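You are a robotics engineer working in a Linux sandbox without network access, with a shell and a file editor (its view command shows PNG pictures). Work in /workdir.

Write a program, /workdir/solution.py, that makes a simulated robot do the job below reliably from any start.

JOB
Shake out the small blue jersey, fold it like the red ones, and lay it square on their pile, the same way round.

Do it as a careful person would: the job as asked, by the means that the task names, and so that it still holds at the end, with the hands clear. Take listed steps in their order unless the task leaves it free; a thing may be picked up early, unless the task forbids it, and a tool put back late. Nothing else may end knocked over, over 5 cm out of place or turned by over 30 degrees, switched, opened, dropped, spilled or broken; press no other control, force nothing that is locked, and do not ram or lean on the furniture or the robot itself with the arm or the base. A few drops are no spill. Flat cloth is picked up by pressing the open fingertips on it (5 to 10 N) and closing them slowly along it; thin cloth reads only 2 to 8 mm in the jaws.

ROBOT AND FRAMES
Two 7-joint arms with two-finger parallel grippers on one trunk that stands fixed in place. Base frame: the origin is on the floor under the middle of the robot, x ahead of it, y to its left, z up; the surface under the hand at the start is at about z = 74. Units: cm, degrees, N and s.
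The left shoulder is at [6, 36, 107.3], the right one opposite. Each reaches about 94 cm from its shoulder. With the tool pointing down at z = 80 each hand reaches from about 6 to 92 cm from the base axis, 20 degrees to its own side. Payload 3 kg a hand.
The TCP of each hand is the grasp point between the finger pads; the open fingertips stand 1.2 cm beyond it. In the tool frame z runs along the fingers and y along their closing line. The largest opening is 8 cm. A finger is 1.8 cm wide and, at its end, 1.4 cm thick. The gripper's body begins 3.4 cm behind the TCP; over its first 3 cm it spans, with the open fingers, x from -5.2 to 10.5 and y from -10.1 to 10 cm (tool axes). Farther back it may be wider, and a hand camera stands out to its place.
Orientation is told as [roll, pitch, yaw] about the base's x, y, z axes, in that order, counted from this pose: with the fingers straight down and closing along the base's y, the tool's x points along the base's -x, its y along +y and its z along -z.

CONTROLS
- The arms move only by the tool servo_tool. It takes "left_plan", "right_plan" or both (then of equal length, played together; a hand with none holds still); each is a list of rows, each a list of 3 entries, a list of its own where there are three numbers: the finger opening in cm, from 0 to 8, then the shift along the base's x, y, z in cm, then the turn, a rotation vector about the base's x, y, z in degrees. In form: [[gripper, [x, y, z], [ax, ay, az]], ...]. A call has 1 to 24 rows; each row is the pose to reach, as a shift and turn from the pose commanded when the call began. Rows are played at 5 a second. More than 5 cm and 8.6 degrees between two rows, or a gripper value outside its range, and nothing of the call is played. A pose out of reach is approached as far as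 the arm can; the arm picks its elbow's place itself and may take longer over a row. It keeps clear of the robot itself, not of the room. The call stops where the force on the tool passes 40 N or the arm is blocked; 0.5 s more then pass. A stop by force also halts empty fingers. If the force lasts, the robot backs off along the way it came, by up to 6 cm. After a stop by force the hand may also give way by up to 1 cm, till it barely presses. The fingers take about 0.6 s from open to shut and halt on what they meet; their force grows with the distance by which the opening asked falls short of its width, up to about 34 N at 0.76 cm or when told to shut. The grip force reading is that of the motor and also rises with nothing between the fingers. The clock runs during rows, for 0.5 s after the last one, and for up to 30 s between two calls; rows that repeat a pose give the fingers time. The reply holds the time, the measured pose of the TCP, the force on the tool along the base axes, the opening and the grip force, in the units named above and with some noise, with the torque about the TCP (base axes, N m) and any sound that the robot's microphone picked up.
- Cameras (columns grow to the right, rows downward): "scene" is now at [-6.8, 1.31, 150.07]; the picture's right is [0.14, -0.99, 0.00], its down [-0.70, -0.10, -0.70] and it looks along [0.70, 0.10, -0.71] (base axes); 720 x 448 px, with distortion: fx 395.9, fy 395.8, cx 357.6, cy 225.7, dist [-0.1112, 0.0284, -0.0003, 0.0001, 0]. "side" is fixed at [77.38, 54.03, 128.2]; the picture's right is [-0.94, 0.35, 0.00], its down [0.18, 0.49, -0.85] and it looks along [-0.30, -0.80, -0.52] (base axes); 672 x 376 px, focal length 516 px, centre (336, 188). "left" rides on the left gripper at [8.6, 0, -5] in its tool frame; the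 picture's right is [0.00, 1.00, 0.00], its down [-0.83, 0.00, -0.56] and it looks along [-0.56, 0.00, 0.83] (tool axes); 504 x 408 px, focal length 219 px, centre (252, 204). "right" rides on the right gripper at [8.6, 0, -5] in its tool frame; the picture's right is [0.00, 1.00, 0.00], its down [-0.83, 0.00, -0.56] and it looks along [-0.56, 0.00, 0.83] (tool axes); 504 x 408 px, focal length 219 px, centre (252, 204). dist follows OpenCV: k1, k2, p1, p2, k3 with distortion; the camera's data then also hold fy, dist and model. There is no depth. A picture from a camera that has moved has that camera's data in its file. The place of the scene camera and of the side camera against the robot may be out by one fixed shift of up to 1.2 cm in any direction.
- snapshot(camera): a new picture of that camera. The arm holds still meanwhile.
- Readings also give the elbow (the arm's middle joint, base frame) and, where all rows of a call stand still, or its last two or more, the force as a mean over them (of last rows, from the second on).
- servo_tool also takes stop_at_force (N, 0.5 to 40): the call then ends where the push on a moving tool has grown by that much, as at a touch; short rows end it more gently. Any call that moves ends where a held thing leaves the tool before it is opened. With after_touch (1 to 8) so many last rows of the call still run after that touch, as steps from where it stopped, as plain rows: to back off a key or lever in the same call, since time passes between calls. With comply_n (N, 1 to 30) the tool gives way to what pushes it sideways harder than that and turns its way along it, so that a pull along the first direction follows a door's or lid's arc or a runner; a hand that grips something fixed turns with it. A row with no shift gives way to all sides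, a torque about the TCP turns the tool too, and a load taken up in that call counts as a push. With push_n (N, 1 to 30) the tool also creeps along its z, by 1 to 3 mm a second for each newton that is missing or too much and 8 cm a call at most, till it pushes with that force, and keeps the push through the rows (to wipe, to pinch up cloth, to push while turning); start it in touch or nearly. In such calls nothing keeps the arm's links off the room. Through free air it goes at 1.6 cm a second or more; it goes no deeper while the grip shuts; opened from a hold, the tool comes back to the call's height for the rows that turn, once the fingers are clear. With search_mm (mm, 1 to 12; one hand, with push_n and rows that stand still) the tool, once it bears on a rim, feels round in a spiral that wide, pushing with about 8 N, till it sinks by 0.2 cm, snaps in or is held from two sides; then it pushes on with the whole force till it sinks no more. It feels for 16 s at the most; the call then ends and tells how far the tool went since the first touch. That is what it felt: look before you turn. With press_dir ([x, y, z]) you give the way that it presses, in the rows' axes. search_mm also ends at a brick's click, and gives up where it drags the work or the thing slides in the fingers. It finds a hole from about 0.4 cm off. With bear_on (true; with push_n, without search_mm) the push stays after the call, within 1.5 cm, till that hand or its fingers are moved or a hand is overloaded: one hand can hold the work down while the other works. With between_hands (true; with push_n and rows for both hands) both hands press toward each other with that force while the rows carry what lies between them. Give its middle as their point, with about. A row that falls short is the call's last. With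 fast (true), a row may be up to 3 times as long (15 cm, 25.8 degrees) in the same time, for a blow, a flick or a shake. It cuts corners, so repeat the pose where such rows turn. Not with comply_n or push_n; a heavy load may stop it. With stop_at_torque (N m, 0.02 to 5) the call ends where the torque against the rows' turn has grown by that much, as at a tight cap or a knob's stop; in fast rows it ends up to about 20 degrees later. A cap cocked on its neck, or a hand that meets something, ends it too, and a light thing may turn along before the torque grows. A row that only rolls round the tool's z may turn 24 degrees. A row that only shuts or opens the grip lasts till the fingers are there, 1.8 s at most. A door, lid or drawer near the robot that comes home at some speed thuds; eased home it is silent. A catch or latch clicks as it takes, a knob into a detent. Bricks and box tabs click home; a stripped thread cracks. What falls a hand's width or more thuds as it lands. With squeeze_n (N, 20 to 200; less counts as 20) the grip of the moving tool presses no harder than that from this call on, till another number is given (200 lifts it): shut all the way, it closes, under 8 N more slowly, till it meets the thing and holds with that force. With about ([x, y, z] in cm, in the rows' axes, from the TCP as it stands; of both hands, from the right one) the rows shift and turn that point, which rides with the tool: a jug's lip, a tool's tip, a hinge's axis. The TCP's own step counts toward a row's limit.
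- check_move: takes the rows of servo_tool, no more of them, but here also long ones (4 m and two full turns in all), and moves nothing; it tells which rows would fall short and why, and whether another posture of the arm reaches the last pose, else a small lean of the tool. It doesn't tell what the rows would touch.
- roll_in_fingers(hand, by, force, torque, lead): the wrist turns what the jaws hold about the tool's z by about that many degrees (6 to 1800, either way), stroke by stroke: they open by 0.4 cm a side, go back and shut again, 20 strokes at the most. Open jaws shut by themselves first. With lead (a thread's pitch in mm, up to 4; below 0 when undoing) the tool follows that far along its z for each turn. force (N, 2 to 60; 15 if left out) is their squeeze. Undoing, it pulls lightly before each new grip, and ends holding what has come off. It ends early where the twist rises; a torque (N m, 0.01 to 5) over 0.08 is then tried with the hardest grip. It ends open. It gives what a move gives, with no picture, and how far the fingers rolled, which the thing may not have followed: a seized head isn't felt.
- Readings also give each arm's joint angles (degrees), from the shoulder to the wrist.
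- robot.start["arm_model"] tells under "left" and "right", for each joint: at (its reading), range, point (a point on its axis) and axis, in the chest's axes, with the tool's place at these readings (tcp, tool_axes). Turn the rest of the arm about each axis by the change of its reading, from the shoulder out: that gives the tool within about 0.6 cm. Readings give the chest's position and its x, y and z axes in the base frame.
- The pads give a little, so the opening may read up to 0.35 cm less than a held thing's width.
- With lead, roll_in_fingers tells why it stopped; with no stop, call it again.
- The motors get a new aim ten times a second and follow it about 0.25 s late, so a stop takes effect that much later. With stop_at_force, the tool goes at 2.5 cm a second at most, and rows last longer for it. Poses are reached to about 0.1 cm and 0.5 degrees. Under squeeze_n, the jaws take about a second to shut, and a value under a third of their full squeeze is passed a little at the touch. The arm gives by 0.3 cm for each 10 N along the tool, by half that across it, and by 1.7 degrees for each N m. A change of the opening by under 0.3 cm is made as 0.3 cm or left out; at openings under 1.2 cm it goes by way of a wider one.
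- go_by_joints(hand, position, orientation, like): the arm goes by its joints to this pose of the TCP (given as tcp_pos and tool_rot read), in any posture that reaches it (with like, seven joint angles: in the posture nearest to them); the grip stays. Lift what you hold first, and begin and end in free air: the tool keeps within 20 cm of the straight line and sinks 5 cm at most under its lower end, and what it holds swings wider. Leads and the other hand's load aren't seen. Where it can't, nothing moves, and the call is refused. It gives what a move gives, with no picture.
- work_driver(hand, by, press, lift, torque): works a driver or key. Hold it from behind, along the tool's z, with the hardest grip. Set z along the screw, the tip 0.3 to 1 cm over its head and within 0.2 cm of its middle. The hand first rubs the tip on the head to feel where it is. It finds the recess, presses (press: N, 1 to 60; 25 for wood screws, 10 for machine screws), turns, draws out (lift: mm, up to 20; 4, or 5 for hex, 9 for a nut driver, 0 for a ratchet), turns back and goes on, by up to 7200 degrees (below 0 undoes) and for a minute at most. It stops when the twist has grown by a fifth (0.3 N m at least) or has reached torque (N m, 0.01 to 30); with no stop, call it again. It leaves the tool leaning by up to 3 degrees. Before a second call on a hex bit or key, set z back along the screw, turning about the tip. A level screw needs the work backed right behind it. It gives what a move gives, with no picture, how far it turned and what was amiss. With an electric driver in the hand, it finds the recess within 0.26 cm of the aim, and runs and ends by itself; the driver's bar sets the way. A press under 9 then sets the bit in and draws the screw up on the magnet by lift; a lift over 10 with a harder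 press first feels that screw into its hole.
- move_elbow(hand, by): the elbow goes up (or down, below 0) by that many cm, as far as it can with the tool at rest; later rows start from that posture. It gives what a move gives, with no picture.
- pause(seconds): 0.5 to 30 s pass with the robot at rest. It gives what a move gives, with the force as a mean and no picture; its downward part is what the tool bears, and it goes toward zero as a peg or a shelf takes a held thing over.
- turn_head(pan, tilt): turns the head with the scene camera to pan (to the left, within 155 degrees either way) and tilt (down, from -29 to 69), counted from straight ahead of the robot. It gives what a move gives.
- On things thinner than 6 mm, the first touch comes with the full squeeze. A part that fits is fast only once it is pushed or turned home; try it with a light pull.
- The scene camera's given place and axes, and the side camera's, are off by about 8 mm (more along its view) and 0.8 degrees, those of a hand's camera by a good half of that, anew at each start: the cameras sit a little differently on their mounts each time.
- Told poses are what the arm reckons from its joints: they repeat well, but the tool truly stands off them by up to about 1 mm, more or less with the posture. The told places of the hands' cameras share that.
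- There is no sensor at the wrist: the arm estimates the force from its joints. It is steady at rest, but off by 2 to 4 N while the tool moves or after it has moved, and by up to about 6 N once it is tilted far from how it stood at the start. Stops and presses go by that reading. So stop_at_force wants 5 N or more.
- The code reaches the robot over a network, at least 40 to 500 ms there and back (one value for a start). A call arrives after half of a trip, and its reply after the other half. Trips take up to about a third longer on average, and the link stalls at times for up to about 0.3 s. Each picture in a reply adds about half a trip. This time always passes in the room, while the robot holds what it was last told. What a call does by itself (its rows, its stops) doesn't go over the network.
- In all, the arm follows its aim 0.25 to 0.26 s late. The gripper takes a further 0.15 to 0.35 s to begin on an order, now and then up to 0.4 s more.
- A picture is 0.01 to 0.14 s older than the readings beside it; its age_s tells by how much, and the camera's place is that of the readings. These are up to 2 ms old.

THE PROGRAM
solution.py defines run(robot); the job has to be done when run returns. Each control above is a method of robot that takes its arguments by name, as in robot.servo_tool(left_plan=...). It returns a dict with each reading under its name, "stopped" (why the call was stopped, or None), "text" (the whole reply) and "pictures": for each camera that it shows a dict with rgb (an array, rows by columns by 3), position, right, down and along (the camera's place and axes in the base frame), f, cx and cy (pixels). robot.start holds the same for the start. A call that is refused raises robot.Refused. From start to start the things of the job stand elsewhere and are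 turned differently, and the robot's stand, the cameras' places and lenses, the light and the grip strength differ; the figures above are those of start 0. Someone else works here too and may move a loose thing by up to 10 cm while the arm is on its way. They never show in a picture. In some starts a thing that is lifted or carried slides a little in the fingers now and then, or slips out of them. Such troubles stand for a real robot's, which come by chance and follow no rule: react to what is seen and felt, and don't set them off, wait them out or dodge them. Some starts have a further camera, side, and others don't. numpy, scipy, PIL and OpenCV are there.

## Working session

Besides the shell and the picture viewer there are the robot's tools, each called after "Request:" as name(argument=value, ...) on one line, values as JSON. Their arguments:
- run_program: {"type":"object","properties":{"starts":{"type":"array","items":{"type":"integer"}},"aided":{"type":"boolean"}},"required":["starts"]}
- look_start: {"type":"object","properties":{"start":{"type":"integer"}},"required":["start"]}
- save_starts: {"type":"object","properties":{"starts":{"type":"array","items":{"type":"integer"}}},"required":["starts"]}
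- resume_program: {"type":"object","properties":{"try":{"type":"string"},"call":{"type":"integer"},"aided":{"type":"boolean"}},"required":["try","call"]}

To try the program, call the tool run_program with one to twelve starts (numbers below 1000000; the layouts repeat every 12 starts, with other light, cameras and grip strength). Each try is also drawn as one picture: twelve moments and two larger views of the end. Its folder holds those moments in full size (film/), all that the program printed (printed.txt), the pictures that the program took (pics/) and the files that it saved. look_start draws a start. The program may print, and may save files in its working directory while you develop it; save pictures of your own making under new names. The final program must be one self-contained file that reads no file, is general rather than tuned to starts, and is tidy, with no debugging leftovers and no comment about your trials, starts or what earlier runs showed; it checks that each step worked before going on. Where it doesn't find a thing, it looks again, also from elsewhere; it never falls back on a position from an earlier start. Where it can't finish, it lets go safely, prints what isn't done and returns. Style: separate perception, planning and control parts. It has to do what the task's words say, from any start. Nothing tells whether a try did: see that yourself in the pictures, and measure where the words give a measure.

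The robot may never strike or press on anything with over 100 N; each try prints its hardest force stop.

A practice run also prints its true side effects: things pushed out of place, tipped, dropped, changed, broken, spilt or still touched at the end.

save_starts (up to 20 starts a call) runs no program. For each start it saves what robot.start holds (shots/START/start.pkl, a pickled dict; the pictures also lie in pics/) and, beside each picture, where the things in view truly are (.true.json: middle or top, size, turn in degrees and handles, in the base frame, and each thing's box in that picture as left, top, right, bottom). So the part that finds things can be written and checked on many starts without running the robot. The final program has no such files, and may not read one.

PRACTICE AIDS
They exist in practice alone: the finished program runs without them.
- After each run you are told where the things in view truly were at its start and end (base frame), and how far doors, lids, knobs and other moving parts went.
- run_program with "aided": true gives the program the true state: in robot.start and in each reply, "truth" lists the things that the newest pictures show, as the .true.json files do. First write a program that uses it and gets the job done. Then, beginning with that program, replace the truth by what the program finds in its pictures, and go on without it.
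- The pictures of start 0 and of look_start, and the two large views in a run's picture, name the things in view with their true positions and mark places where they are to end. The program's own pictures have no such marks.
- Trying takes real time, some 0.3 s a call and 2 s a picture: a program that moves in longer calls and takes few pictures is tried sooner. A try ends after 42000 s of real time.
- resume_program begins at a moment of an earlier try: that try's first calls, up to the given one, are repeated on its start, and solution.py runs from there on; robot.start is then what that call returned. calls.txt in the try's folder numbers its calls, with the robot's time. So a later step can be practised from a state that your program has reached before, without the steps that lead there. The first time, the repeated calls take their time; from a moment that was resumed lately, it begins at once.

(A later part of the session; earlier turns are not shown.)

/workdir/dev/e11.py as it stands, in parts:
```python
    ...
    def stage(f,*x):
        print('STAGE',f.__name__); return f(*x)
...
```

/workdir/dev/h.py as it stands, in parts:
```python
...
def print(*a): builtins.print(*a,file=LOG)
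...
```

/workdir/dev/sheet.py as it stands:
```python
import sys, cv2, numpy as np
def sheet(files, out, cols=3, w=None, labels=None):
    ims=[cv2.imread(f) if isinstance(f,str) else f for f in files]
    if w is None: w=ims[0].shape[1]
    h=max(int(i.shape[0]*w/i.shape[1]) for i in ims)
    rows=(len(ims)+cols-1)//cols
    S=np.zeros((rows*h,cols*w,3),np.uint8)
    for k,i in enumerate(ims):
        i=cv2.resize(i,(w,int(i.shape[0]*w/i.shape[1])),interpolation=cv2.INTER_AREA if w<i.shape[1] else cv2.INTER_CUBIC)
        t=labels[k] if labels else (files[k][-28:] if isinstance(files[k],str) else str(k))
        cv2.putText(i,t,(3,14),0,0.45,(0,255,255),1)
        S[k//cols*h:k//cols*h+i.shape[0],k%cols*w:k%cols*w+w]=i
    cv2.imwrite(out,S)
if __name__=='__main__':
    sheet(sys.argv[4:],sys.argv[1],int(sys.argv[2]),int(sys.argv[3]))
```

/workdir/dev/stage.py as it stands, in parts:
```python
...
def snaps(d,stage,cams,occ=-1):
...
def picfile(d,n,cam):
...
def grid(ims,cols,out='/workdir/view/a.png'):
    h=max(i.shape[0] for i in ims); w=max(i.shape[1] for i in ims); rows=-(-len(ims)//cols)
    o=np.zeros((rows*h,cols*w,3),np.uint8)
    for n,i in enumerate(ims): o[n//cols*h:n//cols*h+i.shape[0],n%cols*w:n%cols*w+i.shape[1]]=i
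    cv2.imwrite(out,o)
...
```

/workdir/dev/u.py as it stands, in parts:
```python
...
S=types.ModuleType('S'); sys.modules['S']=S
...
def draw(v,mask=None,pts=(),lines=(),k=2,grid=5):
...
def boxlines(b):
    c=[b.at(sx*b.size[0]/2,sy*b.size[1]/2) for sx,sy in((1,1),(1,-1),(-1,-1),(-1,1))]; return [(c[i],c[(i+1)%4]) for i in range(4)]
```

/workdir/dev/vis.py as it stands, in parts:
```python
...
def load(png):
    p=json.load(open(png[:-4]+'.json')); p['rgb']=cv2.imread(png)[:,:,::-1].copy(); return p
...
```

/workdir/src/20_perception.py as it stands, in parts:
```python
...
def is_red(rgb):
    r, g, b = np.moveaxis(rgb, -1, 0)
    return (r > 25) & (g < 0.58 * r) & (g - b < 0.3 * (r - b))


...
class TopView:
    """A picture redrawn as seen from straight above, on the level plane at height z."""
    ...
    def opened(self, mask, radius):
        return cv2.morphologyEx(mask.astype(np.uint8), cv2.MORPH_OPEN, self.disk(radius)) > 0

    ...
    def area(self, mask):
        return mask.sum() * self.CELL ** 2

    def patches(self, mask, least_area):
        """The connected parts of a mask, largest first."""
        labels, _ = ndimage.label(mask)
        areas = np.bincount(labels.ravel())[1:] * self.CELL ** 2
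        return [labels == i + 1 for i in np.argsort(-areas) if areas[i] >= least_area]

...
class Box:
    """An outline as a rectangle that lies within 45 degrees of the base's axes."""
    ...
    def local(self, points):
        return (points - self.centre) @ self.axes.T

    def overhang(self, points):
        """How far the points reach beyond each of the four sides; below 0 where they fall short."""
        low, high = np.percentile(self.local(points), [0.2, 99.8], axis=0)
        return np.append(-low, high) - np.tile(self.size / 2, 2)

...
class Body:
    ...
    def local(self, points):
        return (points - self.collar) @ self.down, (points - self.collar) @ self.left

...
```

```bash
cd /workdir; cat src/50_job.py
```

```text
# ============================================================================ the job

class Job:
    """The steps of the job, each with its own look and check."""

    ATTEMPTS = 8
    REFOLD_UNTIL = 600.0                       # s; later on, a fold with a flaw is kept and told
    RETRY_UNTIL = 800.0                        # s; later on, no new attempt is begun

    def __init__(self, robot):
        self.troubles = (Setback, robot.Refused, ValueError)
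        self.arms = Arms(robot)
        self.middle = 0.0                      # the y at which the jersey is worked on
        self.near = None                       # the nearest x at which it is laid down
        self.pile = self.pile_top = self.home = self.collar_side = None
        self.pile_is_away = False
        self.misses = 0                        # how often in a row a hand came down on the pile
        self.body = self.scene_shift = None

    def do(self):
        """Does the job, beginning anew after a setback; gives what is left amiss."""
        self.survey()
        setback = None
        for attempts_left in reversed(range(self.ATTEMPTS)):
            try:
                if setback:
                    self.clear_up()
                self.take_cuffs(face_up=isinstance(setback, FaceUp))
                self.shake_out()
                self.stack(self.fold(self.lay_flat()))
                break
            except self.troubles as trouble:
                print(f"Setback: {trouble}.")
                setback = trouble
                if not attempts_left or self.arms.reading["time"] > self.RETRY_UNTIL:
                    self.clear_up()
                    raise
        self.return_pile(laden=True)
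        flaw = self.find_flaw()
        self.park()
        if self.collar_side @ self.home.axes[0] < 0.7:
            return "the jersey does not lie the same way round as the red ones"
        return flaw

    def judge(self, flaw):
        """A flaw is a reason to fold anew, while there is time for that."""
        require(not flaw or self.arms.reading["time"] > self.REFOLD_UNTIL, flaw)

    def clear_up(self):
        """Frees the hands, and puts the pile back in its place without the jersey."""
        self.arms.let_go()
        self.park()
        if self.pile_is_away:
            self.put_aside()
            self.see_pile()
            self.return_pile(laden=False)
        else:
            self.follow_pile()
        self.park()

    # ---- looking

    def park(self):
        self.arms.travel({hand: [park(hand, self.middle)] for hand in HANDS})

    def make_way(self, hand, *ys):
        """Parks the other hand, clear of where this one is and of those y that it is to go to."""
        self.arms.travel({OTHER[hand]: [park(OTHER[hand], self.middle, [self.arms.place(hand)[1], *ys])]})

    def look(self, xy, height, z=TABLE_Z + 0.4, hand=None):
        """A top view from a hand's camera, so high above a place on the table."""
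        hand = hand or ("left" if xy[1] > self.middle + 15 else "right")
        paths = {hand: [self.arms.over(hand, xy, TABLE_Z + height)]}
        if self.arms.grip[OTHER[hand]] > 0:
            paths[OTHER[hand]] = [park(OTHER[hand], self.middle)]
        self.arms.travel(paths)
        return TopView(self.arms.snapshot(hand), z, xy)

    def search(self, colour, name):
        """Roughly where the thing of that colour lies, by the head's camera."""
        self.park()
        for pan in (0, -25, 25):
            if pan:
                self.arms.travel({hand: [to(z=self.arms.place(hand)[2] + 6)] for hand in HANDS})
            picture = self.arms.glance(pan)
            view = TopView(picture, TABLE_Z + 2, (68, 0), (38, 75))
            mask = view.garment(colour, 80)
            if mask is not None:
                return view.xy[mask].mean(axis=0)
        raise Setback(f"the {name} is not to be seen")

    def see(self, colour, name, xy, height, z):
        """The top view and mask of a garment about that place; if it is not there, it is sought."""
        for looks_left in (2, 1, 0):
            xy = self.search(colour, name) if xy is None else xy
            view = self.look(xy, height, z)
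            mask = view.garment(colour)
            if mask is None:
                xy = None
            elif np.all(view.seen[ndimage.binary_dilation(mask)]) or not looks_left:
                return view, mask
            else:
                xy, height = view.xy[mask].mean(axis=0), min(height + 12, 48)
        raise Setback(f"the {name} is not to be seen")

    def see_jersey(self, xy, height, z=TABLE_Z + 0.4):
        return self.see(is_blue, "blue jersey", xy, height, z)

    def see_pile(self):
        view, mask = self.see(is_red, "pile", self.pile.centre, 34, self.pile_top - 1.4)
        self.pile = Box.around(view.xy[mask])
        return view, mask

    def follow_pile(self):
        """Looks at the pile in its place, which is a new one if someone else has moved it."""
        seen = self.see_pile()
        if self.home is None or (np.linalg.norm(self.pile.centre - self.home.centre) > 3.5
                                 and np.allclose(self.pile.size, self.home.size, atol=2.0)):
            self.home = self.pile
            self.middle = max(0.0, self.home.centre[1] + 43.5)
        return seen

    def survey(self):
        """Measures the pile and the table, and chooses the place to work at."""
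        view, mask = self.see(is_red, "pile", None, 34, TABLE_Z + 4)
        self.pile = Box.around(view.xy[mask])
        aslant = self.look(self.pile.centre + (8, 11), 34)
        self.pile_top = find_height([view.picture, aslant.picture], self.pile.centre)
        self.collar_side = find_collar_side(*self.follow_pile())
        edge = find_table_edge(self.look((52, self.middle), 45, TABLE_Z), self.middle)
        self.near = max(38.0, edge + 5)

    # ---- shaking out

    def take_an_end(self, face_up):
        """Pinches a sleeve or whatever end shows; gives the hand that holds it.

        A jersey that lies on its back is turned over by taking its left cuff with the right hand.
        """
        view, mask = self.see_jersey(None, 26)
        sleeve = find_slender_end(view, mask, SIDE["left"] if face_up else 0)
        left_first = sleeve is not None and sleeve.tip[1] > self.middle and not face_up
        for hand, spot in first_holds(sleeve, find_lobes(view, mask), left_first):
            if self.arms.can_pinch(hand, spot):
                self.make_way(hand, spot.xy[1])
                self.arms.pinch({hand: spot}, TABLE_Z + 2.5)
                return hand
        raise Setback("the jersey lies out of reach")

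    def trail(self, hand):
        """Hangs the jersey from that hand, ever lower, until its lowest end trails on the table.

        Gives that end, and whether it is as far from the hand as only one cuff is from the other.
        """
        side, other = SIDE[hand], OTHER[hand]
        y = self.middle + (40 if hand == "left" else -28)
        heights = (54, 40, 27)
        for height in heights:
            self.arms.carry({hand: plan_trail(hand, self.arms.place(hand)[2], y, height)})
            view = self.look((54, y - side * 28), 34, hand=other)
            mask = view.garment(is_blue, 15)
            if mask is not None:
                end = find_end(view.xy[mask], -side * view.xy[mask][:, 1])
                if side * (y - end.tip[1]) > 12:
                    return end, height == heights[0]
            self.arms.travel({other: [park(other, self.middle + (8 if other == "left" else 0))]})
        raise Setback("no end of the jersey trails on the table")

    def take_cuffs(self, face_up):
        """Takes the lowest end with the free hand, in turn, until both hands hold a cuff."""
        hand = self.take_an_end(face_up)
        for _ in range(4):
            end, cuff_to_cuff = self.trail(hand)
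            self.arms.pinch({OTHER[hand]: across_end(OTHER[hand], end, 2.5)})
            if cuff_to_cuff:
                return
            self.arms.move({hand: [to(z=TABLE_Z + 18), to(grip=4.0)]})
            self.make_way(OTHER[hand])
            hand = OTHER[hand]
        raise Setback("the cuffs were not found")

    def shake_out(self):
        stretch, shake, down = plan_shake(self.middle, self.near)
        self.arms.carry(stretch)
        self.arms.carry(shake, step=13, fast=True)
        self.arms.carry(down)
        self.arms.release(HANDS, 4.0)

    def lay_flat(self):
        """Lays the jersey out by its hem corners, on its front; gives its points."""
        view, mask = self.see_jersey((self.near + 16, self.middle), 44)
        corners = find_hem_corners(view.xy[mask])
        hem = corners["left"] - corners["right"]
        require(19 < np.linalg.norm(hem) < 30 and abs(heading(hem) - 90) < 25,
                "the hem does not lie straight")
        self.arms.pinch(hem_spots(corners))
        self.arms.carry(plan_lay(self.arms.places(), self.middle, self.near + 5))
        self.arms.release(HANDS, 3.0)
        return self.see_flat()

    def see_flat(self):
        view, mask = self.see_jersey((self.near + 25, self.middle), 45)
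        if shows_front(view, mask):
            raise FaceUp("the jersey lies on its back")
        points = view.xy[mask]
        body = self.body = Body.find(points)
        edges = [body.edge(points, side, 19, 29) for side in (1, -1)]
        require(body.length > 1.8 * self.pile.size[0] and 12 < min(edges) and max(edges) < 16,
                "the jersey does not lie flat")
        self.scene_shift = np.zeros(2)
        self.scene_shift = points.mean(axis=0) - self.watch(TABLE_Z + 0.4).mean(axis=0)
        return points

    def watch(self, z):
        """The jersey's points as the head's camera sees them, while a hand is at work on it."""
        view = TopView(self.arms.snapshot("scene"), z, self.body.at(16, 0))
        mask = view.garment(is_blue)
        require(mask is not None, "the blue jersey is not to be seen")
        return view.xy[mask] + self.scene_shift

    # ---- folding

    def fold(self, points):
        """Folds the flat jersey to the size of those on the pile; gives the packet's outline."""
        half_width = self.pile.size[1] / 2 - 0.7
        if P['smooth']:
            points = self.smooth(points)
        for hand in ("right", "left"):
            self.tuck(hand, points, half_width)
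        points = self.see_back()
        for hand in ("left", "right"):
            self.fold_sleeve(hand, self.body.find_cuff(points, SIDE[hand]), half_width)
            points = self.see_back()
            if self.tuck(hand, points, half_width):      # the sleeve may have drawn the side open
                points = self.see_back()
        self.fold_in_half(points)
        view, mask = self.see_packet(self.body.at(0.75 * self.body.length, 0))
        self.judge(find_fold_flaw(view, mask, self.pile, leeway=1.7))
        return Box.around(view.xy[mask])

    def smooth(self, points):
        """Draws both sleeves out at once, which opens them and flattens the chest."""
        plans = {hand: SleevePlan(hand, self.body) for hand in HANDS}
        self.arms.pinch({hand: across_end(hand, self.body.find_cuff(points, SIDE[hand]), 2.5)
                         for hand in HANDS}, TABLE_Z + 1.5)
        self.arms.carry({hand: plans[hand].out() for hand in HANDS})
        self.arms.carry({hand: plans[hand].back() for hand in HANDS})
        self.arms.release(HANDS, 4.0)
        return self.see_flat()

    def see_back(self):
        view, mask = self.see_jersey(self.body.at(17, 0), 42, TABLE_Z + 0.7)
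        self.body = self.body.remeasured(view.xy[mask])
        require(self.body.length > 1.7 * self.pile.size[0], "the jersey has bunched up")
        return view.xy[mask]

    def see_packet(self, xy):
        return self.see_jersey(xy, 34, TABLE_Z + 1.6)

    def tuck(self, hand, points, half_width):
        """Folds in the lower part of that side, unless it lies folded in; tells whether it did."""
        plan = plan_tuck(hand, self.body, points, half_width)
        if plan:
            spot, inward, away = plan
            self.make_way(hand)
            self.arms.pinch({hand: spot}, TABLE_Z + 1.5)
            self.arms.carry({hand: inward}, step=2.5)
            self.arms.move({hand: away})
        return bool(plan)

    def fold_sleeve(self, hand, cuff, half_width):
        """Draws a sleeve over the back till the body's edge is `half_width` from the middle line."""
        plan = SleevePlan(hand, self.body)
        self.make_way(hand)
        self.arms.pinch({hand: across_end(hand, cuff, 2.5)}, TABLE_Z + 1.5)
        self.arms.carry({hand: plan.spread()})
        self.arms.carry({hand: plan.over()}, step=3.5, turn=8.4)
        self.draw_in(hand, plan.across, plan.REACH, (13, 21), half_width + 0.2)
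        length = self.draw_in(hand, plan.aslant, plan.LENGTH, (4, 10), half_width + P['ease'])
        self.arms.carry({hand: plan.along(length)}, step=3)
        self.arms.release([hand], 4.0)

    def draw_in(self, hand, path, limits, span, goal):
        """Draws ever farther along `path` till the edge within that span of u has come in to `goal`."""
        amount, most = limits
        for pulls_left in (3, 2, 1, 0):
            self.arms.carry({hand: path(amount)}, step=2.5)
            excess = self.body.edge(self.watch(TABLE_Z + 1.0), SIDE[hand], *span) - goal
            if excess < 0.3 or amount == most or not pulls_left:
                return amount
            amount = min(most, amount + 1.6 * excess)

    def fold_in_half(self, points):
        """Carries the collar over onto the hem, which turns the front up."""
        tips = self.body.collar_tips(points)
        body = self.body.midway(points)
        spots = collar_spots(body, tips)
        self.arms.pinch(spots, TABLE_Z + 2.0)
        plans = {hand: plan_half_fold(body, spots[hand], held, tips[hand])
                 for hand, held in self.arms.places().items()}
        self.arms.carry({hand: plans[hand][0] for hand in HANDS}, step=3.0)
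        self.arms.move({hand: plans[hand][1] for hand in HANDS}, step=2.5)

    # ---- stacking

    def stack(self, packet):
        """Draws the folded jersey onto the pile, which is fetched for that."""
        self.fetch_pile(packet)
        view, mask = self.see_packet(packet.centre)
        packet = Box.around(view.xy[mask])
        along, across = packet.local(self.pile.centre)
        require(6 < -along - self.pile.size[0] < 18 and abs(across) < 6, "the jersey has been moved")
        self.arms.pinch(fold_spots(packet), TABLE_Z + 4.0)
        self.arms.carry({hand: plan_draw(hand, held, packet, self.pile, self.pile_top)
                         for hand, held in self.arms.places().items()}, step=2.5)
        self.arms.set_down(self.pile_top)
        self.judge(self.find_flaw())

    def find_flaw(self):
        """Looks at the jersey on the pile; tells what is amiss with it, if anything."""
        view, mask = self.see_stack()
        return (find_stack_flaw(view, mask, self.pile, self.pile_top - 1.4)
                or find_fold_flaw(view, mask, self.pile))

    def see_stack(self):
        return self.see_jersey(self.pile.centre, 38, self.pile_top + 2.0)

    def push_pile(self, way, shift, laden=False, twist=0.0):
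        """Pushes the pile once, unless the hand meets something on its way down beside it."""
        near, down, push, away = plan_push("right", self.pile, way, shift, laden, np.clip(twist, -10, 10),
                                           2.5 + 1.5 * self.misses, self.arms.reaches)
        self.arms.travel({"right": near, "left": [park("left", self.middle + 8)]})
        if self.arms.move({"right": down}, step=0.5, stop_at_force=10):
            self.arms.move({"right": near[:1]})
            self.misses = min(self.misses + 1, 2)
            return
        self.pile_is_away, self.misses = True, 0
        with suppress(Setback):                # the look that follows tells how far the pile went
            self.arms.move({"right": push}, step=3.0)
        short = push[-1][:2] - self.arms.places()["right"]
        self.arms.move({"right": [to(point[:2] - short, point[2]) for point in away]})
        self.pile = replace(self.pile, centre=self.pile.centre + shift - short)

    def push_level(self, axis, goal, twist=0.0):
        """Pushes the bare pile along that axis until it is seen to be level with `goal`."""
        for pushes_left in (3, 2, 1, 0):
            shift = ((goal - self.pile.centre) @ axis) * axis
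            if np.linalg.norm(shift) < 3.0:
                return
            require(pushes_left, "the pile does not go where it is pushed")
            self.push_pile(unit(shift), shift, twist=twist)
            self.see_pile()

    def fetch_pile(self, packet):
        """Brings the pile round the folded jersey to just before it, where both hands reach."""
        self.follow_pile()
        apart = (packet.size + self.pile.size) / 2
        dock = packet.at(-apart[0] - RUN_UP, 0)
        self.push_level(self.home.axes[1], packet.at(0, -apart[1] - 4))
        twist = packet.yaw - self.pile.yaw     # allows for the turn that this push gave the pile
        self.push_level(self.home.axes[0], dock)
        self.push_level(self.home.axes[1], dock, twist)

    def return_pile(self, laden):
        """Pushes the pile until it is seen to be back in its place."""
        for pushes_left in (3, 2, 1, 0):
            shift = self.home.centre - self.pile.centre
            if np.linalg.norm(shift) < 3.0:
                self.pile_is_away = False
                return
            require(pushes_left, "the pile does not go back to its place")
            ways = np.vstack([self.home.axes, -self.home.axes])
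            way = ways[np.argmax(ways @ shift)]
            self.push_pile(way, shift if shift @ way > 15 else (shift @ way) * way, laden=True)
            if laden:
                view, mask = self.see_stack()
                self.pile = replace(Box.around(view.xy[mask]), size=self.pile.size)
            else:
                self.see_pile()

    def put_aside(self):
        """Lifts the jersey off the pile, or out of its way, and puts it down to the left."""
        view, mask = self.see_jersey(None, 40, TABLE_Z + 3)
        self.make_way("left")
        self.arms.pinch({"left": rescue_spot(view.xy[mask], self.pile)}, self.pile_top + 4.5)
        self.arms.carry({"left": [to(z=TABLE_Z + 52), to((62, self.middle + 26), yaw=-90),
                                  to(z=TABLE_Z + 10, lean=UPRIGHT)]})
        self.arms.release(["left"], 4.0, 15.0)


def run(robot):
    job = Job(robot)
    try:
        flaw = job.do()
    except job.troubles as trouble:
        print(f"Not done: the jersey is not folded on the pile in its place, as {trouble}.")
        with suppress(*job.troubles):
            job.arms.let_go()
        return
    print(f"Not quite done: {flaw}." if flaw else "Done.")
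```

```bash
cd /workdir; cat dev/h.py dev/w.py dev/e15.py dev/mk2.sh; cat dev/mock.py; cat dev/stage.py; ls shots keep
```

```text
# ---- development harness
import builtins, time, pickle
LOG=open('log.txt','a',buffering=1)
T0=time.time()
def print(*a): builtins.print(*a,file=LOG)
np.set_printoptions(precision=1,suppress=True,linewidth=200)
class Spy:
    def __init__(s,r): s.r=r; s.start=r.start; s.Refused=r.Refused; s.n=0; s.truth=r.start.get('truth'); s.t=0; s.joints=False
    def __getattr__(s,name):
        f=getattr(s.r,name)
        def call(**k):
            s.n+=1; l=f(**k)
            if 'truth' in l and l.get('pictures'): s.truth=l['truth']
            if 'time' in l: s.t=l['time']
            if name=='servo_tool':
                hs=[h for h in HANDS if h+'_plan' in k]
                print(f"  #{s.n} t={s.t:.1f} r={time.time()-T0:.0f} n={len(k[hs[0]+'_plan'])}",*[f"{h[0].upper()} {np.array(l[h+'_tcp_pos'])} {np.round(l[h+'_tool_rot'])} F{np.array(l[h+'_contact_force'])} w{l[h+'_gripper_width']} g{l[h+'_gripper_force']}"+(f" J{np.round(l[h+'_joint angles'])} E{np.round(l[h+'_elbow'])}" if s.joints else '') for h in hs],(l['stopped'] or '')[:150])
            elif name=='snapshot':
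                print(f"  #{s.n} snap {k['camera']}")
                for th in l.get('truth') or []:
                    if 'jersey' in th['name']: print('      ',th['name'][-11:],{a:b for a,b in th.items() if a not in ('name','box','size')})
            else: print(f"  #{s.n} {name} {k}")
            return l
        return call

# ---- logging wrappers
def _short(x):
    if isinstance(x,np.ndarray) and x.size>6: return f'<{x.shape}>'
    if isinstance(x,(tuple,list)): return [_short(i) for i in x]
    if isinstance(x,TopView): return '<view>'
    if isinstance(x,(float,np.floating)): return round(float(x),1)
    if callable(x): return x.__name__
    return x
def _prof(s,r): return f"  L {np.array([s.body.edge(r,1,u,u+1) for u in range(3,35,2)])}\n  R {np.array([s.body.edge(r,-1,u,u+1) for u in range(3,35,2)])}"
def _wrap(name,stage=True):
    f=getattr(Job,name)
    def g(s,*a,**k):
        if stage: print('STAGE',name,*[_short(i) for i in a],k or '')
        r=f(s,*a,**k)
        if r is not None: print('  ->',name,_short(r))
        if name=='survey': print('survey',s.pile,s.collar_side,s.pile_top,'-',s.middle,s.near)
        if name=='draw_in': print('  drawn',a[1].__name__,round(r,1))
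        if name=='tuck' and r: print('  tucked',a[0])
        if name in('see_flat','see_back'): print('  body',s.body,'\n'+_prof(s,r))
        if name=='watch': print('\n'.join('      w'+l for l in _prof(s,r).split('\n')))
        if name in('see_packet','see_stack'):
            v,m=r; b=Box.around(v.xy[m]); pr=find_print(v,m); p=Box.around(pr) if len(pr)>50 else b
            print(' ',name,b.centre,b.size,round(b.yaw,1),'fill',round(v.area(m)/b.size.prod(),2),'jut',round(b.jut(v.xy[m]),1),'print',round(len(pr)*.04),p.size,b.local(p.centre),round(p.yaw-b.yaw),'over',s.pile.overhang(v.xy[m]) if name=='see_stack' else '')
        if name=='see_pile': print('  pile',s.pile)
        return r
    setattr(Job,name,g)
for _n in 'survey take_cuffs shake_out lay_flat see_flat smooth see_back tuck fold_sleeve fold_in_half fetch_pile see_stack return_pile put_aside clear_up see_packet'.split(): _wrap(_n)
for _n in 'take_an_end trail see_pile draw_in watch'.split(): _wrap(_n,False)
STARTS={48: [52.62, 20.98], 49: [51.6, 28.16], 50: [65.28, 19.77], 51: [56.18, 18.52], 52: [48.48, 22.43], 53: [62.91, 18.99], 54: [48.99, 24.92], 55: [64.35, 25.65], 56: [64.54, 11.53], 57: [59.89, 26.86], 58: [60.93, 27.93], 59: [60.47, 14.23]}
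EA=(2.5,1.8,2.2,5.0); EB=(2.8,2.4,2.8,4.0); EC=(3.0,2.2,5.0,1.5)
V={48:dict(smooth=33.0,exit=EA),49:dict(smooth=33.0,exit=EB),50:dict(smooth=33.0,exit=EC),
   51:dict(smooth=0,exit=EA),52:dict(smooth=0,exit=EB),53:dict(smooth=0,exit=EC),
   54:dict(smooth=34.5,exit=EB),55:dict(smooth=34.5,exit=EC),56:dict(smooth=34.5,exit=EA),
   57:dict(smooth=0,exit=EB),58:dict(smooth=31.5,exit=EC),59:dict(smooth=31.5,exit=EB)}
_run=run
def run(robot):
    import traceback
    k=min(STARTS,key=lambda i:np.linalg.norm(np.subtract(STARTS[i],robot.start['left_tcp_pos'][:2]))); robot=Spy(robot); robot.joints=True
    P.update(V[k]); print(k,P)
    cam='side' if 'side' in robot.start['pictures'] else 'scene'
    keep={n:getattr(Job,n) for n in('judge','see_flat','take_an_end','RETRY_UNTIL')}; carry=Arms.carry; st=dict(snap=False)
    def c2(s,paths,**o):
        try: carry(s,paths,**o)
        finally:
            if st['snap']: s.snapshot(cam)
    def judge(s,flaw): print('JUDGE',flaw)
    def see_flat(s):
        st['snap']=False; r=keep['see_flat'](s); st['snap']=True
        return r
    def take_an_end(s,face_up):
        st['snap']=False
        return keep['take_an_end'](s,face_up)
    Arms.carry=c2; Job.judge=judge; Job.see_flat=see_flat; Job.take_an_end=take_an_end; Job.RETRY_UNTIL=180
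    try: _run(robot)
    except Exception: print(traceback.format_exc())
    finally:
        Arms.carry=carry
        for n,f in keep.items(): setattr(Job,n,f)
#!/bin/bash
# builds solution.py from src/ plus the harness and an experiment
cd /workdir; cat src/[0-9]*.py dev/h.py "$@" > solution.py; python3 -m py_compile solution.py
"""kinematic dry run: cloth is a polygon chosen by the calling method.  FAULT=faceup|stack|fold|slip in env"""
import sys,pickle,inspect,os,numpy as np,cv2
from scipy.spatial.transform import Rotation as R
os.makedirs('/tmp/mock',exist_ok=True); os.chdir('/tmp/mock')
if os.path.exists('log.txt'): os.remove('log.txt')
import types; M=types.ModuleType('M'); sys.modules['M']=M
exec(compile(open('/workdir/solution.py').read(),'solution.py','exec'),M.__dict__)
FAULT=os.environ.get('FAULT','')
PILE={0:(67.5,-40.6),1:(62.5,-35.6),2:(67.5,-50.6),3:(67.5,-40.6),4:(72.5,-40.6),5:(72.5,-50.6),6:(67.5,-35.6),7:(67.5,-40.6),8:(67.5,-50.6),9:(62.5,-35.6),10:(67.5,-40.6),11:(72.5,-50.6)}
def rect(c,a,b): return [(c[0]-a,c[1]-b),(c[0]+a,c[1]-b),(c[0]+a,c[1]+b),(c[0]-a,c[1]+b)]
class Robot:
    class Refused(Exception): pass
    def __init__(s,k):
        s.start=pickle.load(open(f'/workdir/shots/{k}/start.pkl','rb')); s.st=dict(s.start); s.t=0; s.k=k; s.on=False; s.seen=set(); s.state='heap'
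        s.scene=pickle.load(open('/workdir/shots/0/start.pkl','rb'))['pictures']['scene']; s.pile=np.array(PILE[k%12])
    def reply(s,stopped=None):
        s.t+=0.85; r=dict(s.st); r.update(time=s.t,stopped=stopped,pictures={}); return r
    def job(s):
        names=[];j=None;f=sys._getframe()
        while f:
            names.append(f.f_code.co_name)
            if isinstance(f.f_locals.get('self'),M.Job): j=f.f_locals['self']
            f=f.f_back
        return names,j
    def once(s,name):
        if name in FAULT and name not in s.seen: s.seen.add(name); return True
    def servo_tool(s,fast=False,stop_at_force=None,**k):
        stop=None; names,j=s.job()
        for n_,st in (('shake_out','shaken'),('lay_flat','flat'),('fold_sleeve','strip'),('fold_in_half','packet'),('set_down','on'),('put_aside','aside'),('trail','heap')):
            if n_ in names and ('carry' in names or n_=='set_down') and not (n_=='lay_flat' and 'see_flat' in names): s.state=st
        if s.state=='strip' and 'fold_sleeve' in names and 'carry' in names and 'left_plan' in k: s.state='half'
        for h in ('left','right'):
            pl=k.get(h+'_plan')
            if not pl: continue
            assert len(pl)<=24
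            p0=np.array(s.st[h+'_tcp_pos']); r0=R.from_euler('xyz',s.st[h+'_tool_rot'],degrees=True); a=np.zeros(3); b=R.identity(); n=0
            for g,d,t in pl:
                n+=1; assert 0<=g<=8
                t=R.from_rotvec(t,degrees=True)
                assert np.linalg.norm(d-a)<=(15 if fast else 5),('step',d,a); assert np.degrees((t*b.inv()).magnitude())<=(25.8 if fast else 8.6),('turn',np.degrees((t*b.inv()).magnitude()))
                a=np.array(d); b=t
                if stop_at_force and ('touch_down' in names and (p0+a)[2]<75.6 or 'set_down' in names and (p0+a)[2]<81.5): stop='touch'; break
                assert (p0+a)[2]>74.8,('low',p0+a)
            s.st[h+'_tcp_pos']=list(p0+a); s.st[h+'_tool_rot']=list((b*r0).as_euler('xyz',degrees=True)); s.st[h+'_gripper_width']=max(g,.5)
            if 'fold_sleeve' in names and 'carry' in names and s.once('slip'): s.st[h+'_gripper_width']=0.0
        s.t+=n*.2; return s.reply(stop)
    def turn_head(s,**k): s.t+=1; return s.reply()
    def pause(s,seconds): s.t+=seconds; return s.reply()
    def snapshot(s,camera):
        names,j=s.job(); s.t+=.5
        if camera in('scene','side'): pic=dict(s.scene); pic.pop('dist',0)
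        else:
            r=R.from_euler('xyz',s.st[camera+'_tool_rot'],degrees=True).as_matrix()@np.diag([-1,1,-1])
            pic=dict(position=np.array(s.st[camera+'_tcp_pos'])+r@[8.6,0,-5],right=r@[0,1,0],down=r@[-.83,0,-.56],along=r@[-.56,0,.83],f=219,cx=252,cy=204,rgb=np.zeros((408,504,3)))
        im=np.zeros(pic['rgb'].shape,np.uint8); im[:]=(90,90,90)
        def poly(p,z,c):
            p=np.array(p,float); p=np.concatenate([np.linspace(p[i],p[(i+1)%len(p)],20) for i in range(len(p))])
            u,v,ok=M.project(pic,np.c_[p,np.full(len(p),z)]); ok.any() and cv2.fillPoly(im,[(np.c_[u,v][ok]*16).astype(np.int32)],c,cv2.LINE_AA,4)
        m=j.middle if j else 0; P0=np.array(PILE[s.k%12]); poly(rect(P0+(-2,41),35,60),74,(140,103,62))
        pile=j.pile.centre if j and j.pile is not None and j.home is not None else P0
        poly(rect(pile,8.8,8.8),77.6,(150,40,35)); poly(rect(pile-(1.6,0),3,4),78.6,(200,190,180))
        has=lambda *n:any(x in names for x in n); B=(50,70,110); W=(200,190,180); x=(j.near+8.5 if j and j.near else 46); xp=x+26.5
        sym=lambda pts:[(x+u,m+v) for u,v in pts]+[(x+u,m-v) for u,v in pts[::-1]]
        if has('trail'):
            h=[h for h in('left','right') if s.st[h+'_gripper_width']<1][0]; y=s.st[h+'_tcp_pos'][1]; poly(rect((52,y-np.sign(y-m)*12),2.5,10),74.4,B)
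        elif s.state=='heap': poly([(62,-8),(78,-6),(72,12),(60,6),(61,2),(59.5,0),(61.5,-2)],74.4,B)
        elif s.state=='aside': poly(np.array([(62,-8),(78,-6),(72,12),(60,6),(61,2),(59.5,0),(61.5,-2)])+(-5,m+26),74.4,B)
        elif s.state=='shaken': poly(rect((49,m),11,12.5),74.4,B)
        elif s.state=='flat':
            poly(sym([(0,4.5),(4.5,14),(-8,20),(-6,24.5),(13,17),(15,14),(35.5,12.5)]),74.4,B)
            if has('see_flat') and not has('watch') and s.once('faceup'): poly(rect((x+10,m),4,7),74.4,W)
        elif s.state=='half': poly([(x+u,m+v) for u,v in [(0,4.5),(2,8.5),(28,8.5 if s.k%2 else 12),(35.5,9),(35.5,-9),(28,-8.5),(15,-13),(13,-17),(-6,-24.5),(-8,-20),(4.5,-14),(0,-4.5)]],74.4,B)
        elif s.state=='strip': poly(sym([(0,4.5),(2,8.5),(28,8.5),(35.5,9)]),74.4,B)
        elif s.state=='on':
            c=pile+((3,0) if has('see_stack') and s.once('stack') else 0); poly(rect(c,9,9),80.6,B); [poly(rect(c+(d,0),.7,7.5),80.6,W) for d in(-4,0,4)]
        else: poly(rect((xp,m),9,11.5 if has('fold') and s.once('fold') else 9),75.6,B); [poly(rect((xp+d,m),.7,7.5),75.6,W) for d in(-4,0,4)]
        pic['rgb']=im; return dict(pictures={camera:pic})
P0_=dict(getattr(M,'P',{}))
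for k in map(int,sys.argv[1:]):
    if P0_: M.P.clear(); M.P.update(P0_)
    r=Robot(k); M.run(r); print(k,'t',round(r.t))
# usage: stage.py RUN STAGE IDX CAMS x y rx ry [z] [starts]  -> view/a.png: IDX-th snapshot (of CAMS) within the last STAGE of each start
exec(open('/workdir/dev/u.py').read())
import re
def snaps(d,stage,cams,occ=-1):
    blocks=[];cur=None
    for l in open(d+'/log.txt'):
        if l.startswith('STAGE'):
            cur=[] if l.split()[1]==stage else None
            if cur is not None: blocks.append(cur)
        m=re.match(r'  #(\d+) snap (\w+)',l)
        if m and cur is not None and m[2] in cams: cur.append((int(m[1]),m[2]))
    return blocks[occ] if blocks else []
def picfile(d,n,cam):
    k=0
    for l in open(d+'/log.txt'):
        m=re.match(r'  #(\d+) snap (\w+)',l)
        if m:
            k+=1
            if int(m[1])==n: break
    fs=[f for f in sorted(glob.glob(d+'/[0-9]*.png')+glob.glob(d+'/pics/[0-9]*.png')) if '/000_' not in f]
    assert fs[k-1].endswith(cam+'.png'),(d,n,fs[k-1]); return fs[k-1]
def middle(d):
    for l in open(d+'/log.txt'):
        if l.startswith('survey'): return float(l.split()[-2])
    return 0
def grid(ims,cols,out='/workdir/view/a.png'):
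    h=max(i.shape[0] for i in ims); w=max(i.shape[1] for i in ims); rows=-(-len(ims)//cols)
    o=np.zeros((rows*h,cols*w,3),np.uint8)
    for n,i in enumerate(ims): o[n//cols*h:n//cols*h+i.shape[0],n%cols*w:n%cols*w+i.shape[1]]=i
    cv2.imwrite(out,o)
def top(d,stage,idx,x,rx,ry,z=74.5,k=1.5,cams=('left','right'),occ=-1,y=None,gain=1.5):
    s=snaps(d,stage,cams,occ)
    if len(s)<=(idx if idx>=0 else -idx-1): return None
    p=load(picfile(d,*s[idx])); v=S.TopView(p,z,(x,middle(d) if y is None else y),(rx,ry)); v.rgb*=gain
    im=draw(v,k=k); cv2.putText(im,d.split('/')[-1].split('start')[-1]+f' #{s[idx][0]}',(25,14),0,0.5,(0,255,255),1); return im
def raw(d,stage,idx,cams=('side','scene'),crop=None,k=1,occ=-1):
    s=snaps(d,stage,cams,occ)
    if len(s)<=(idx if idx>=0 else -idx-1): return None
    im=cv2.imread(picfile(d,*s[idx]))
    if crop: im=im[crop[0]:crop[1],crop[2]:crop[3]]
    im=cv2.resize(np.clip(im*1.3,0,255).astype(np.uint8),None,fx=k,fy=k,interpolation=cv2.INTER_CUBIC); cv2.putText(im,d.split('/')[-1].split('start')[-1]+f' #{s[idx][0]}',(5,14),0,0.5,(0,255,255),1); return im
def some(x): return [i for i in x if i is not None]
keep:
009
012
014
019
021
023
src012
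src014
src018
src020
src022

shots:
0
1
10
11
12
13
14
15
16
17
18
19
2
20
21
22
23
24
25
26
27
28
29
3
30
31
32
33
34
35
36
37
38
39
4
40
41
42
43
44
45
46
47
48
49
5
50
51
52
53
54
55
56
57
58
59
6
7
8
9
```

```bash
cd /workdir; cat dev/u.py; grep -n "JUDGE\|see_stack\|Not quite\|Done\|pile Box" keep/023/52/log.txt | cut -c1-260
```

```text
import sys,os,glob,json,importlib.util,types
import numpy as np, cv2
sys.path.insert(0,'/workdir/dev')
from vis import load
from sheet import sheet
S=types.ModuleType('S'); sys.modules['S']=S
exec(compile(''.join(open(f).read() for f in sorted(glob.glob('/workdir/src/[0-9]*.py'))),'S','exec'),S.__dict__)
np.set_printoptions(precision=1,suppress=True,linewidth=200)
def draw(v,mask=None,pts=(),lines=(),k=2,grid=5):
    im=np.clip(v.rgb*1.35,0,255).astype(np.uint8)[::-1,::-1,::-1]; im=cv2.resize(im,None,fx=k,fy=k,interpolation=cv2.INTER_CUBIC)
    x1,y1=v.xy[-1,-1]
    px=lambda p:(int(round(((y1-p[1])/v.CELL+.5)*k)),int(round(((x1-p[0])/v.CELL+.5)*k)))
    if mask is not None:
        m=cv2.resize(mask[::-1,::-1].astype(np.uint8),None,fx=k,fy=k,interpolation=cv2.INTER_NEAREST)
        cv2.drawContours(im,cv2.findContours(m,cv2.RETR_LIST,cv2.CHAIN_APPROX_NONE)[0],-1,(0,255,0),1)
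    x0,y0=v.xy[0,0]
    if grid:
        for gx in range(int(np.ceil(x0/grid))*grid,int(x1)+1,grid):
            for gy in range(int(np.ceil(y0/grid))*grid,int(y1)+1,grid): cv2.circle(im,px((gx,gy)),1,(255,255,255),-1)
            if gx%10==0: cv2.putText(im,str(gx),(0,px((gx,0))[1]+4),0,0.4,(255,255,255),1)
        for gy in range(int(np.ceil(y0/10))*10,int(y1)+1,10): cv2.putText(im,str(gy),(px((0,gy))[0]-8,im.shape[0]-3),0,0.4,(255,255,255),1)
    for i,p in enumerate(pts): cv2.circle(im,px(p),4,[(0,0,255),(0,255,255),(255,0,255),(255,255,0)][i%4],1+(i==0))
    for a,b in lines: cv2.line(im,px(a),px(b),(0,255,255),1)
    return im
def boxlines(b):
    c=[b.at(sx*b.size[0]/2,sy*b.size[1]/2) for sx,sy in((1,1),(1,-1),(-1,-1),(-1,1))]; return [(c[i],c[(i+1)%4]) for i in range(4)]
25:  pile Box(centre=array([ 72.8, -40.6]), size=array([18. , 17.6]), yaw=0.0)
294:JUDGE None
295:STAGE fetch_pile Box(centre=array([74.1,  2. ]), size=array([17.2, 19.2]), yaw=2.60256290435791) 
302:  pile Box(centre=array([ 72.8, -40.6]), size=array([18. , 17.6]), yaw=0.0)
313:  pile Box(centre=array([ 71.9, -19.7]), size=array([17.9, 17.6]), yaw=4.398706912994385)
325:  pile Box(centre=array([ 45.9, -18.9]), size=array([18.3, 17.5]), yaw=0.7638977766036987)
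336:  pile Box(centre=array([46. ,  1.2]), size=array([18. , 17.4]), yaw=0.8303146958351135)
357:STAGE see_stack 
363:  -> see_stack ['<view>', '<(400, 500)>']
364:  see_stack [46.  1.] [16.9 19.5] 2.8 fill 0.9 jut 1.8 print 79 [ 9.5 16. ] [-0.6  0.8] 1 over [-0.7  1.3 -0.5  0.8]
365:JUDGE the red jerseys have slid apart
373:STAGE see_stack 
379:  -> see_stack ['<view>', '<(400, 500)>']
380:  see_stack [ 73.7 -40.9] [16.8 19.5] 1.3 fill 0.9 jut 1.7 print 78 [ 9.7 15.8] [-0.6  0.9] 4 over [-1.6  1.5  0.3  0.6]
381:STAGE see_stack 
387:  -> see_stack ['<view>', '<(400, 500)>']
388:  see_stack [ 73.6 -40.9] [16.8 19.5] 1.3 fill 0.9 jut 1.7 print 78 [ 9.7 15.8] [-0.6  1. ] 3 over [-0.6  1.1 -0.6  0.9]
390:Not quite done: a part of the jersey sticks out.
```

Request:
save_starts(starts=[60,61,62,63,64,65,66,67,68,69,70,71])

```text
shots/60: start.pkl, pics/000_scene.true.json, pics/000_right.true.json, pics/000_left.true.json, pics/000_side.true.json
shots/61: start.pkl, pics/000_scene.true.json, pics/000_right.true.json, pics/000_left.true.json, pics/000_side.true.json
shots/62: start.pkl, pics/000_scene.true.json, pics/000_right.true.json, pics/000_left.true.json, pics/000_side.true.json
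shots/63: start.pkl, pics/000_scene.true.json, pics/000_right.true.json, pics/000_left.true.json, pics/000_side.true.json
shots/64: start.pkl, pics/000_scene.true.json, pics/000_right.true.json, pics/000_left.true.json, pics/000_side.true.json
shots/65: start.pkl, pics/000_scene.true.json, pics/000_right.true.json, pics/000_left.true.json, pics/000_side.true.json
shots/66: start.pkl, pics/000_scene.true.json, pics/000_right.true.json, pics/000_left.true.json, pics/000_side.true.json
shots/67: start.pkl, pics/000_scene.true.json, pics/000_right.true.json, pics/000_left.true.json, pics/000_side.true.json
shots/68: start.pkl, pics/000_scene.true.json, pics/000_right.true.json, pics/000_left.true.json, pics/000_side.true.json
shots/69: start.pkl, pics/000_scene.true.json, pics/000_right.true.json, pics/000_left.true.json, pics/000_side.true.json
shots/70: start.pkl, pics/000_scene.true.json, pics/000_right.true.json, pics/000_left.true.json, pics/000_side.true.json
shots/71: start.pkl, pics/000_scene.true.json, pics/000_right.true.json, pics/000_left.true.json, pics/000_side.true.json
```

```bash
cd /workdir; cat > /tmp/a.py <<'E'
exec(open('/workdir/dev/stage.py').read())
d='/workdir/keep/023/52'
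s=snaps(d,'see_stack',('left','right'),0); p=load(picfile(d,*s[0]))
pile=S.Box(np.array([46,1.2]),np.array([18,17.4]),0.8)
b=S.TopView(p,77.7,pile.centre,(20,20)); m=b.opened(S.is_red(b.rgb),0.4)
print([ (b.area(x), b.xy[x].mean(0)) for x in b.patches(m,0)], pile.overhang(b.xy[m]))
grid([draw(b,m,k=3,lines=boxlines(pile))],1)
import glob
for run in ('021','023'):
  for d in sorted(glob.glob(f'/workdir/keep/{run}/*')):
    try:
      s=snaps(d,'see_stack',('left','right'),0); p=load(picfile(d,*s[0]))
    except Exception as e: continue
    L=open(d+'/log.txt').read().split('STAGE see_stack')[0]
    g=re.findall(r'pile Box\(centre=array\(\[(.*?)\]\), size=array\(\[(.*?)\]\), yaw=(.*?)\)',L)[-1]
    pile=S.Box(np.array(eval(g[0])),np.array(eval(g[1])),float(g[2]))
    b=S.TopView(p,77.7,pile.centre,(20,20)); m=b.opened(S.is_red(b.rgb),0.4)
    print(d[-6:],[ (round(b.area(x),1), pile.local(b.xy[x].mean(0))) for x in b.patches(m,0)], pile.overhang(b.xy[m]) if m.any() else None)
E
python3 /tmp/a.py
```

```text
Traceback (most recent call last):
  File "/tmp/a.py", line 6, in <module>
    print([ (b.area(x), b.xy[x].mean(0)) for x in b.patches(m,0)], pile.overhang(b.xy[m]))
                                                                   ~~~~~~~~~~~~~^^^^^^^^^
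  File "S", line 173, in overhang
IndexError: index -1 is out of bounds for axis 0 with size 0
```

View /workdir/view/a.png

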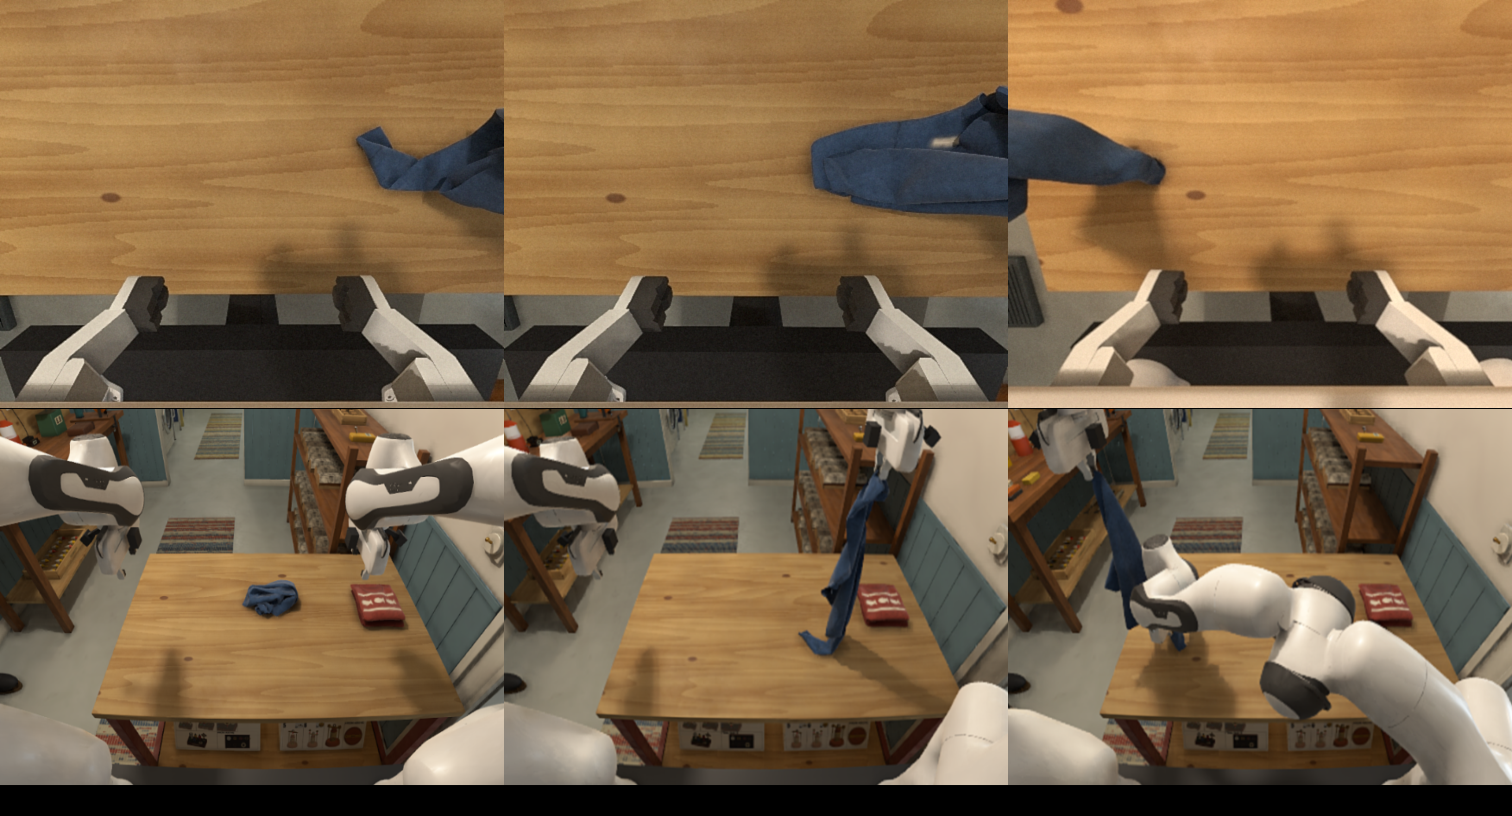

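```bash
cd /workdir; grep -n "^survey" keep/023/52/log.txt; sed -n 355,366p keep/023/52/log.txt | cut -c1-250; cat > /tmp/a.py <<'E'
exec(open('/workdir/dev/stage.py').read())
import glob
ims=[]
for run in ('021','023'):
  for d in sorted(glob.glob(f'/workdir/keep/{run}/*')):
    try:
      s=snaps(d,'see_stack',('left','right'),0); p=load(picfile(d,*s[0]))
    except Exception as e: continue
    T=open(d+'/log.txt').read()
    L=T.split('STAGE see_stack')[0]
    zt=float(re.findall(r'\nsurvey.*\] (\S+) - ',T)[0])
    g=re.findall(r'pile Box\(centre=array\(\[(.*?)\]\), size=array\(\[(.*?)\]\), yaw=(.*?)\)',L)[-1]
    pile=S.Box(np.array(eval(g[0])),np.array(eval(g[1])),float(g[2]))
    b=S.TopView(p,zt-1.4,pile.centre,(20,20)); m=b.opened(S.is_red(b.rgb),0.4)
    print(d[-6:],round(zt,1),[ (round(b.area(x),1), pile.local(b.xy[x].mean(0))) for x in b.patches(m,0)], pile.overhang(b.xy[m]) if m.any() else None)
    if run=='023': ims.append(draw(b,m,k=1.8,lines=boxlines(pile)))
grid(ims,4)
E
python3 /tmp/a.py
```

```text
29:survey Box(centre=array([ 72.8, -40.6]), size=array([18. , 17.6]), yaw=0.0) [ 1.  -0.1] 78.80000000000007 - 2.8735480722317988 38.60000000000031
  #158 t=261.6 r=5607 n=9 L [39.7  7.4 82.1] [ -0. -10. -89.] F[-0.2  1.1  2.7] w0.77 g23.6 J[ -9.  18.  42. 151. -19.  11. -40.] E[ 22.  33. 135.] R [39.9 -5.1 82.2] [  0. -10.  91.] F[-0.2 -0.2  2.9] w0.9 g25.0 J[ 78.  17. -31. 145.  51.  20. -91.]
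  #159 t=263.5 r=5703 n=4 L [39.8  7.5 90. ] [ -0. -10. -89.] F[ 0.9  1.4 -1.9] w3.98 g0.0 J[-34.  -5.  75. 151.  28.  26. -73.] E[ 10.  29. 139.] R [39.9 -5.2 90. ] [  0. -10.  91.] F[ 0.3  0.8 -0.3] w4.0 g0.1 J[ 85.   1. -43. 149.  20.  25. -66.] E
STAGE see_stack 
  #160 t=265.5 r=5717 n=6 L [ 52.   38.8 106.1] [  0.   0. -90.] F[ 0.4  0.8 -1. ] w3.98 g0.0 J[ -47.  -19.   41.  136.   14.   60. -105.] E[  7.  29. 139.] R [ 39.6   1.2 104.4] [   0.   20. -180.] F[-0.1  1.   0.5] w7.99 g0.0 J[  87.  -13.  -35.  1
  #161 snap right
       blue jersey {'centre': [44.4, 1.1, 80.6], 'corners': [[53.5, -5.8, 79.6], [51.1, 11.6, 78.8], [37.8, 10.1, 80.0], [37.9, -7.1, 80.5]], 'top_z': 83.6, 'own_corners': [[50.7, -4.3, 81.0], [49.7, 6.4, 80.2], [45.3, -7.5, 79.1], [49.1, 5.8, 81.1]]
        red jersey {'centre': [45.7, 1.2, 77.8], 'yaw': -88.0, 'tilt': 0, 'foot_top_z': [76.6, 79.1]}
        red jersey {'centre': [45.7, 1.1, 75.3], 'yaw': -89.0, 'tilt': 0, 'foot_top_z': [73.9, 76.7]}
  -> see_stack ['<view>', '<(400, 500)>']
  see_stack [46.  1.] [16.9 19.5] 2.8 fill 0.9 jut 1.8 print 79 [ 9.5 16. ] [-0.6  0.8] 1 over [-0.7  1.3 -0.5  0.8]
JUDGE the red jerseys have slid apart
STAGE return_pile {'laden': True}
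021/36 79.2 [(np.float64(2.3), array([ 7. , -8.2]))] [-14.8  -0.2  -0.8 -16.6]
021/37 78.6 [(np.float64(4.7), array([ 6.9, -7.7]))] [-14.3  -0.1  -0.6 -15.3]
021/38 78.2 [] None
021/39 78.2 [] None
021/40 78.4 [(np.float64(4.0), array([-10.4,   6.7]))] [  1.9 -13.5 -18.8  -0.1]
021/42 79.2 [(np.float64(1.8), array([8., 8.]))] [-16.4 -15.9  -0.4   0.1]
021/43 79.0 [] None
021/44 79.4 [(np.float64(1.0), array([ 7.8, -8.2]))] [-16.3  -0.1  -0.6 -16.4]
021/46 78.8 [(np.float64(3.1), array([ 6.9, -8. ]))] [-14.2  -0.   -0.6 -15.8]
021/47 78.4 [] None
023/48 77.8 [] None
023/49 78.4 [(np.float64(0.9), array([6.6, 8.3]))] [-15.  -16.6  -1.8   0. ]
023/50 78.0 [] None
023/51 78.8 [] None
023/52 78.8 [] None
023/53 78.6 [(np.float64(0.7), array([ 7.2, -8.2]))] [-15.7  -0.2  -1.4 -16.5]
023/55 78.4 [] None
023/56 77.8 [] None
023/57 79.0 [] None
023/58 77.0 [(np.float64(1.5), array([-8.7, -7.2]))] [  0.1  -0.8 -17.3 -15.3]
023/59 78.4 [] None
```

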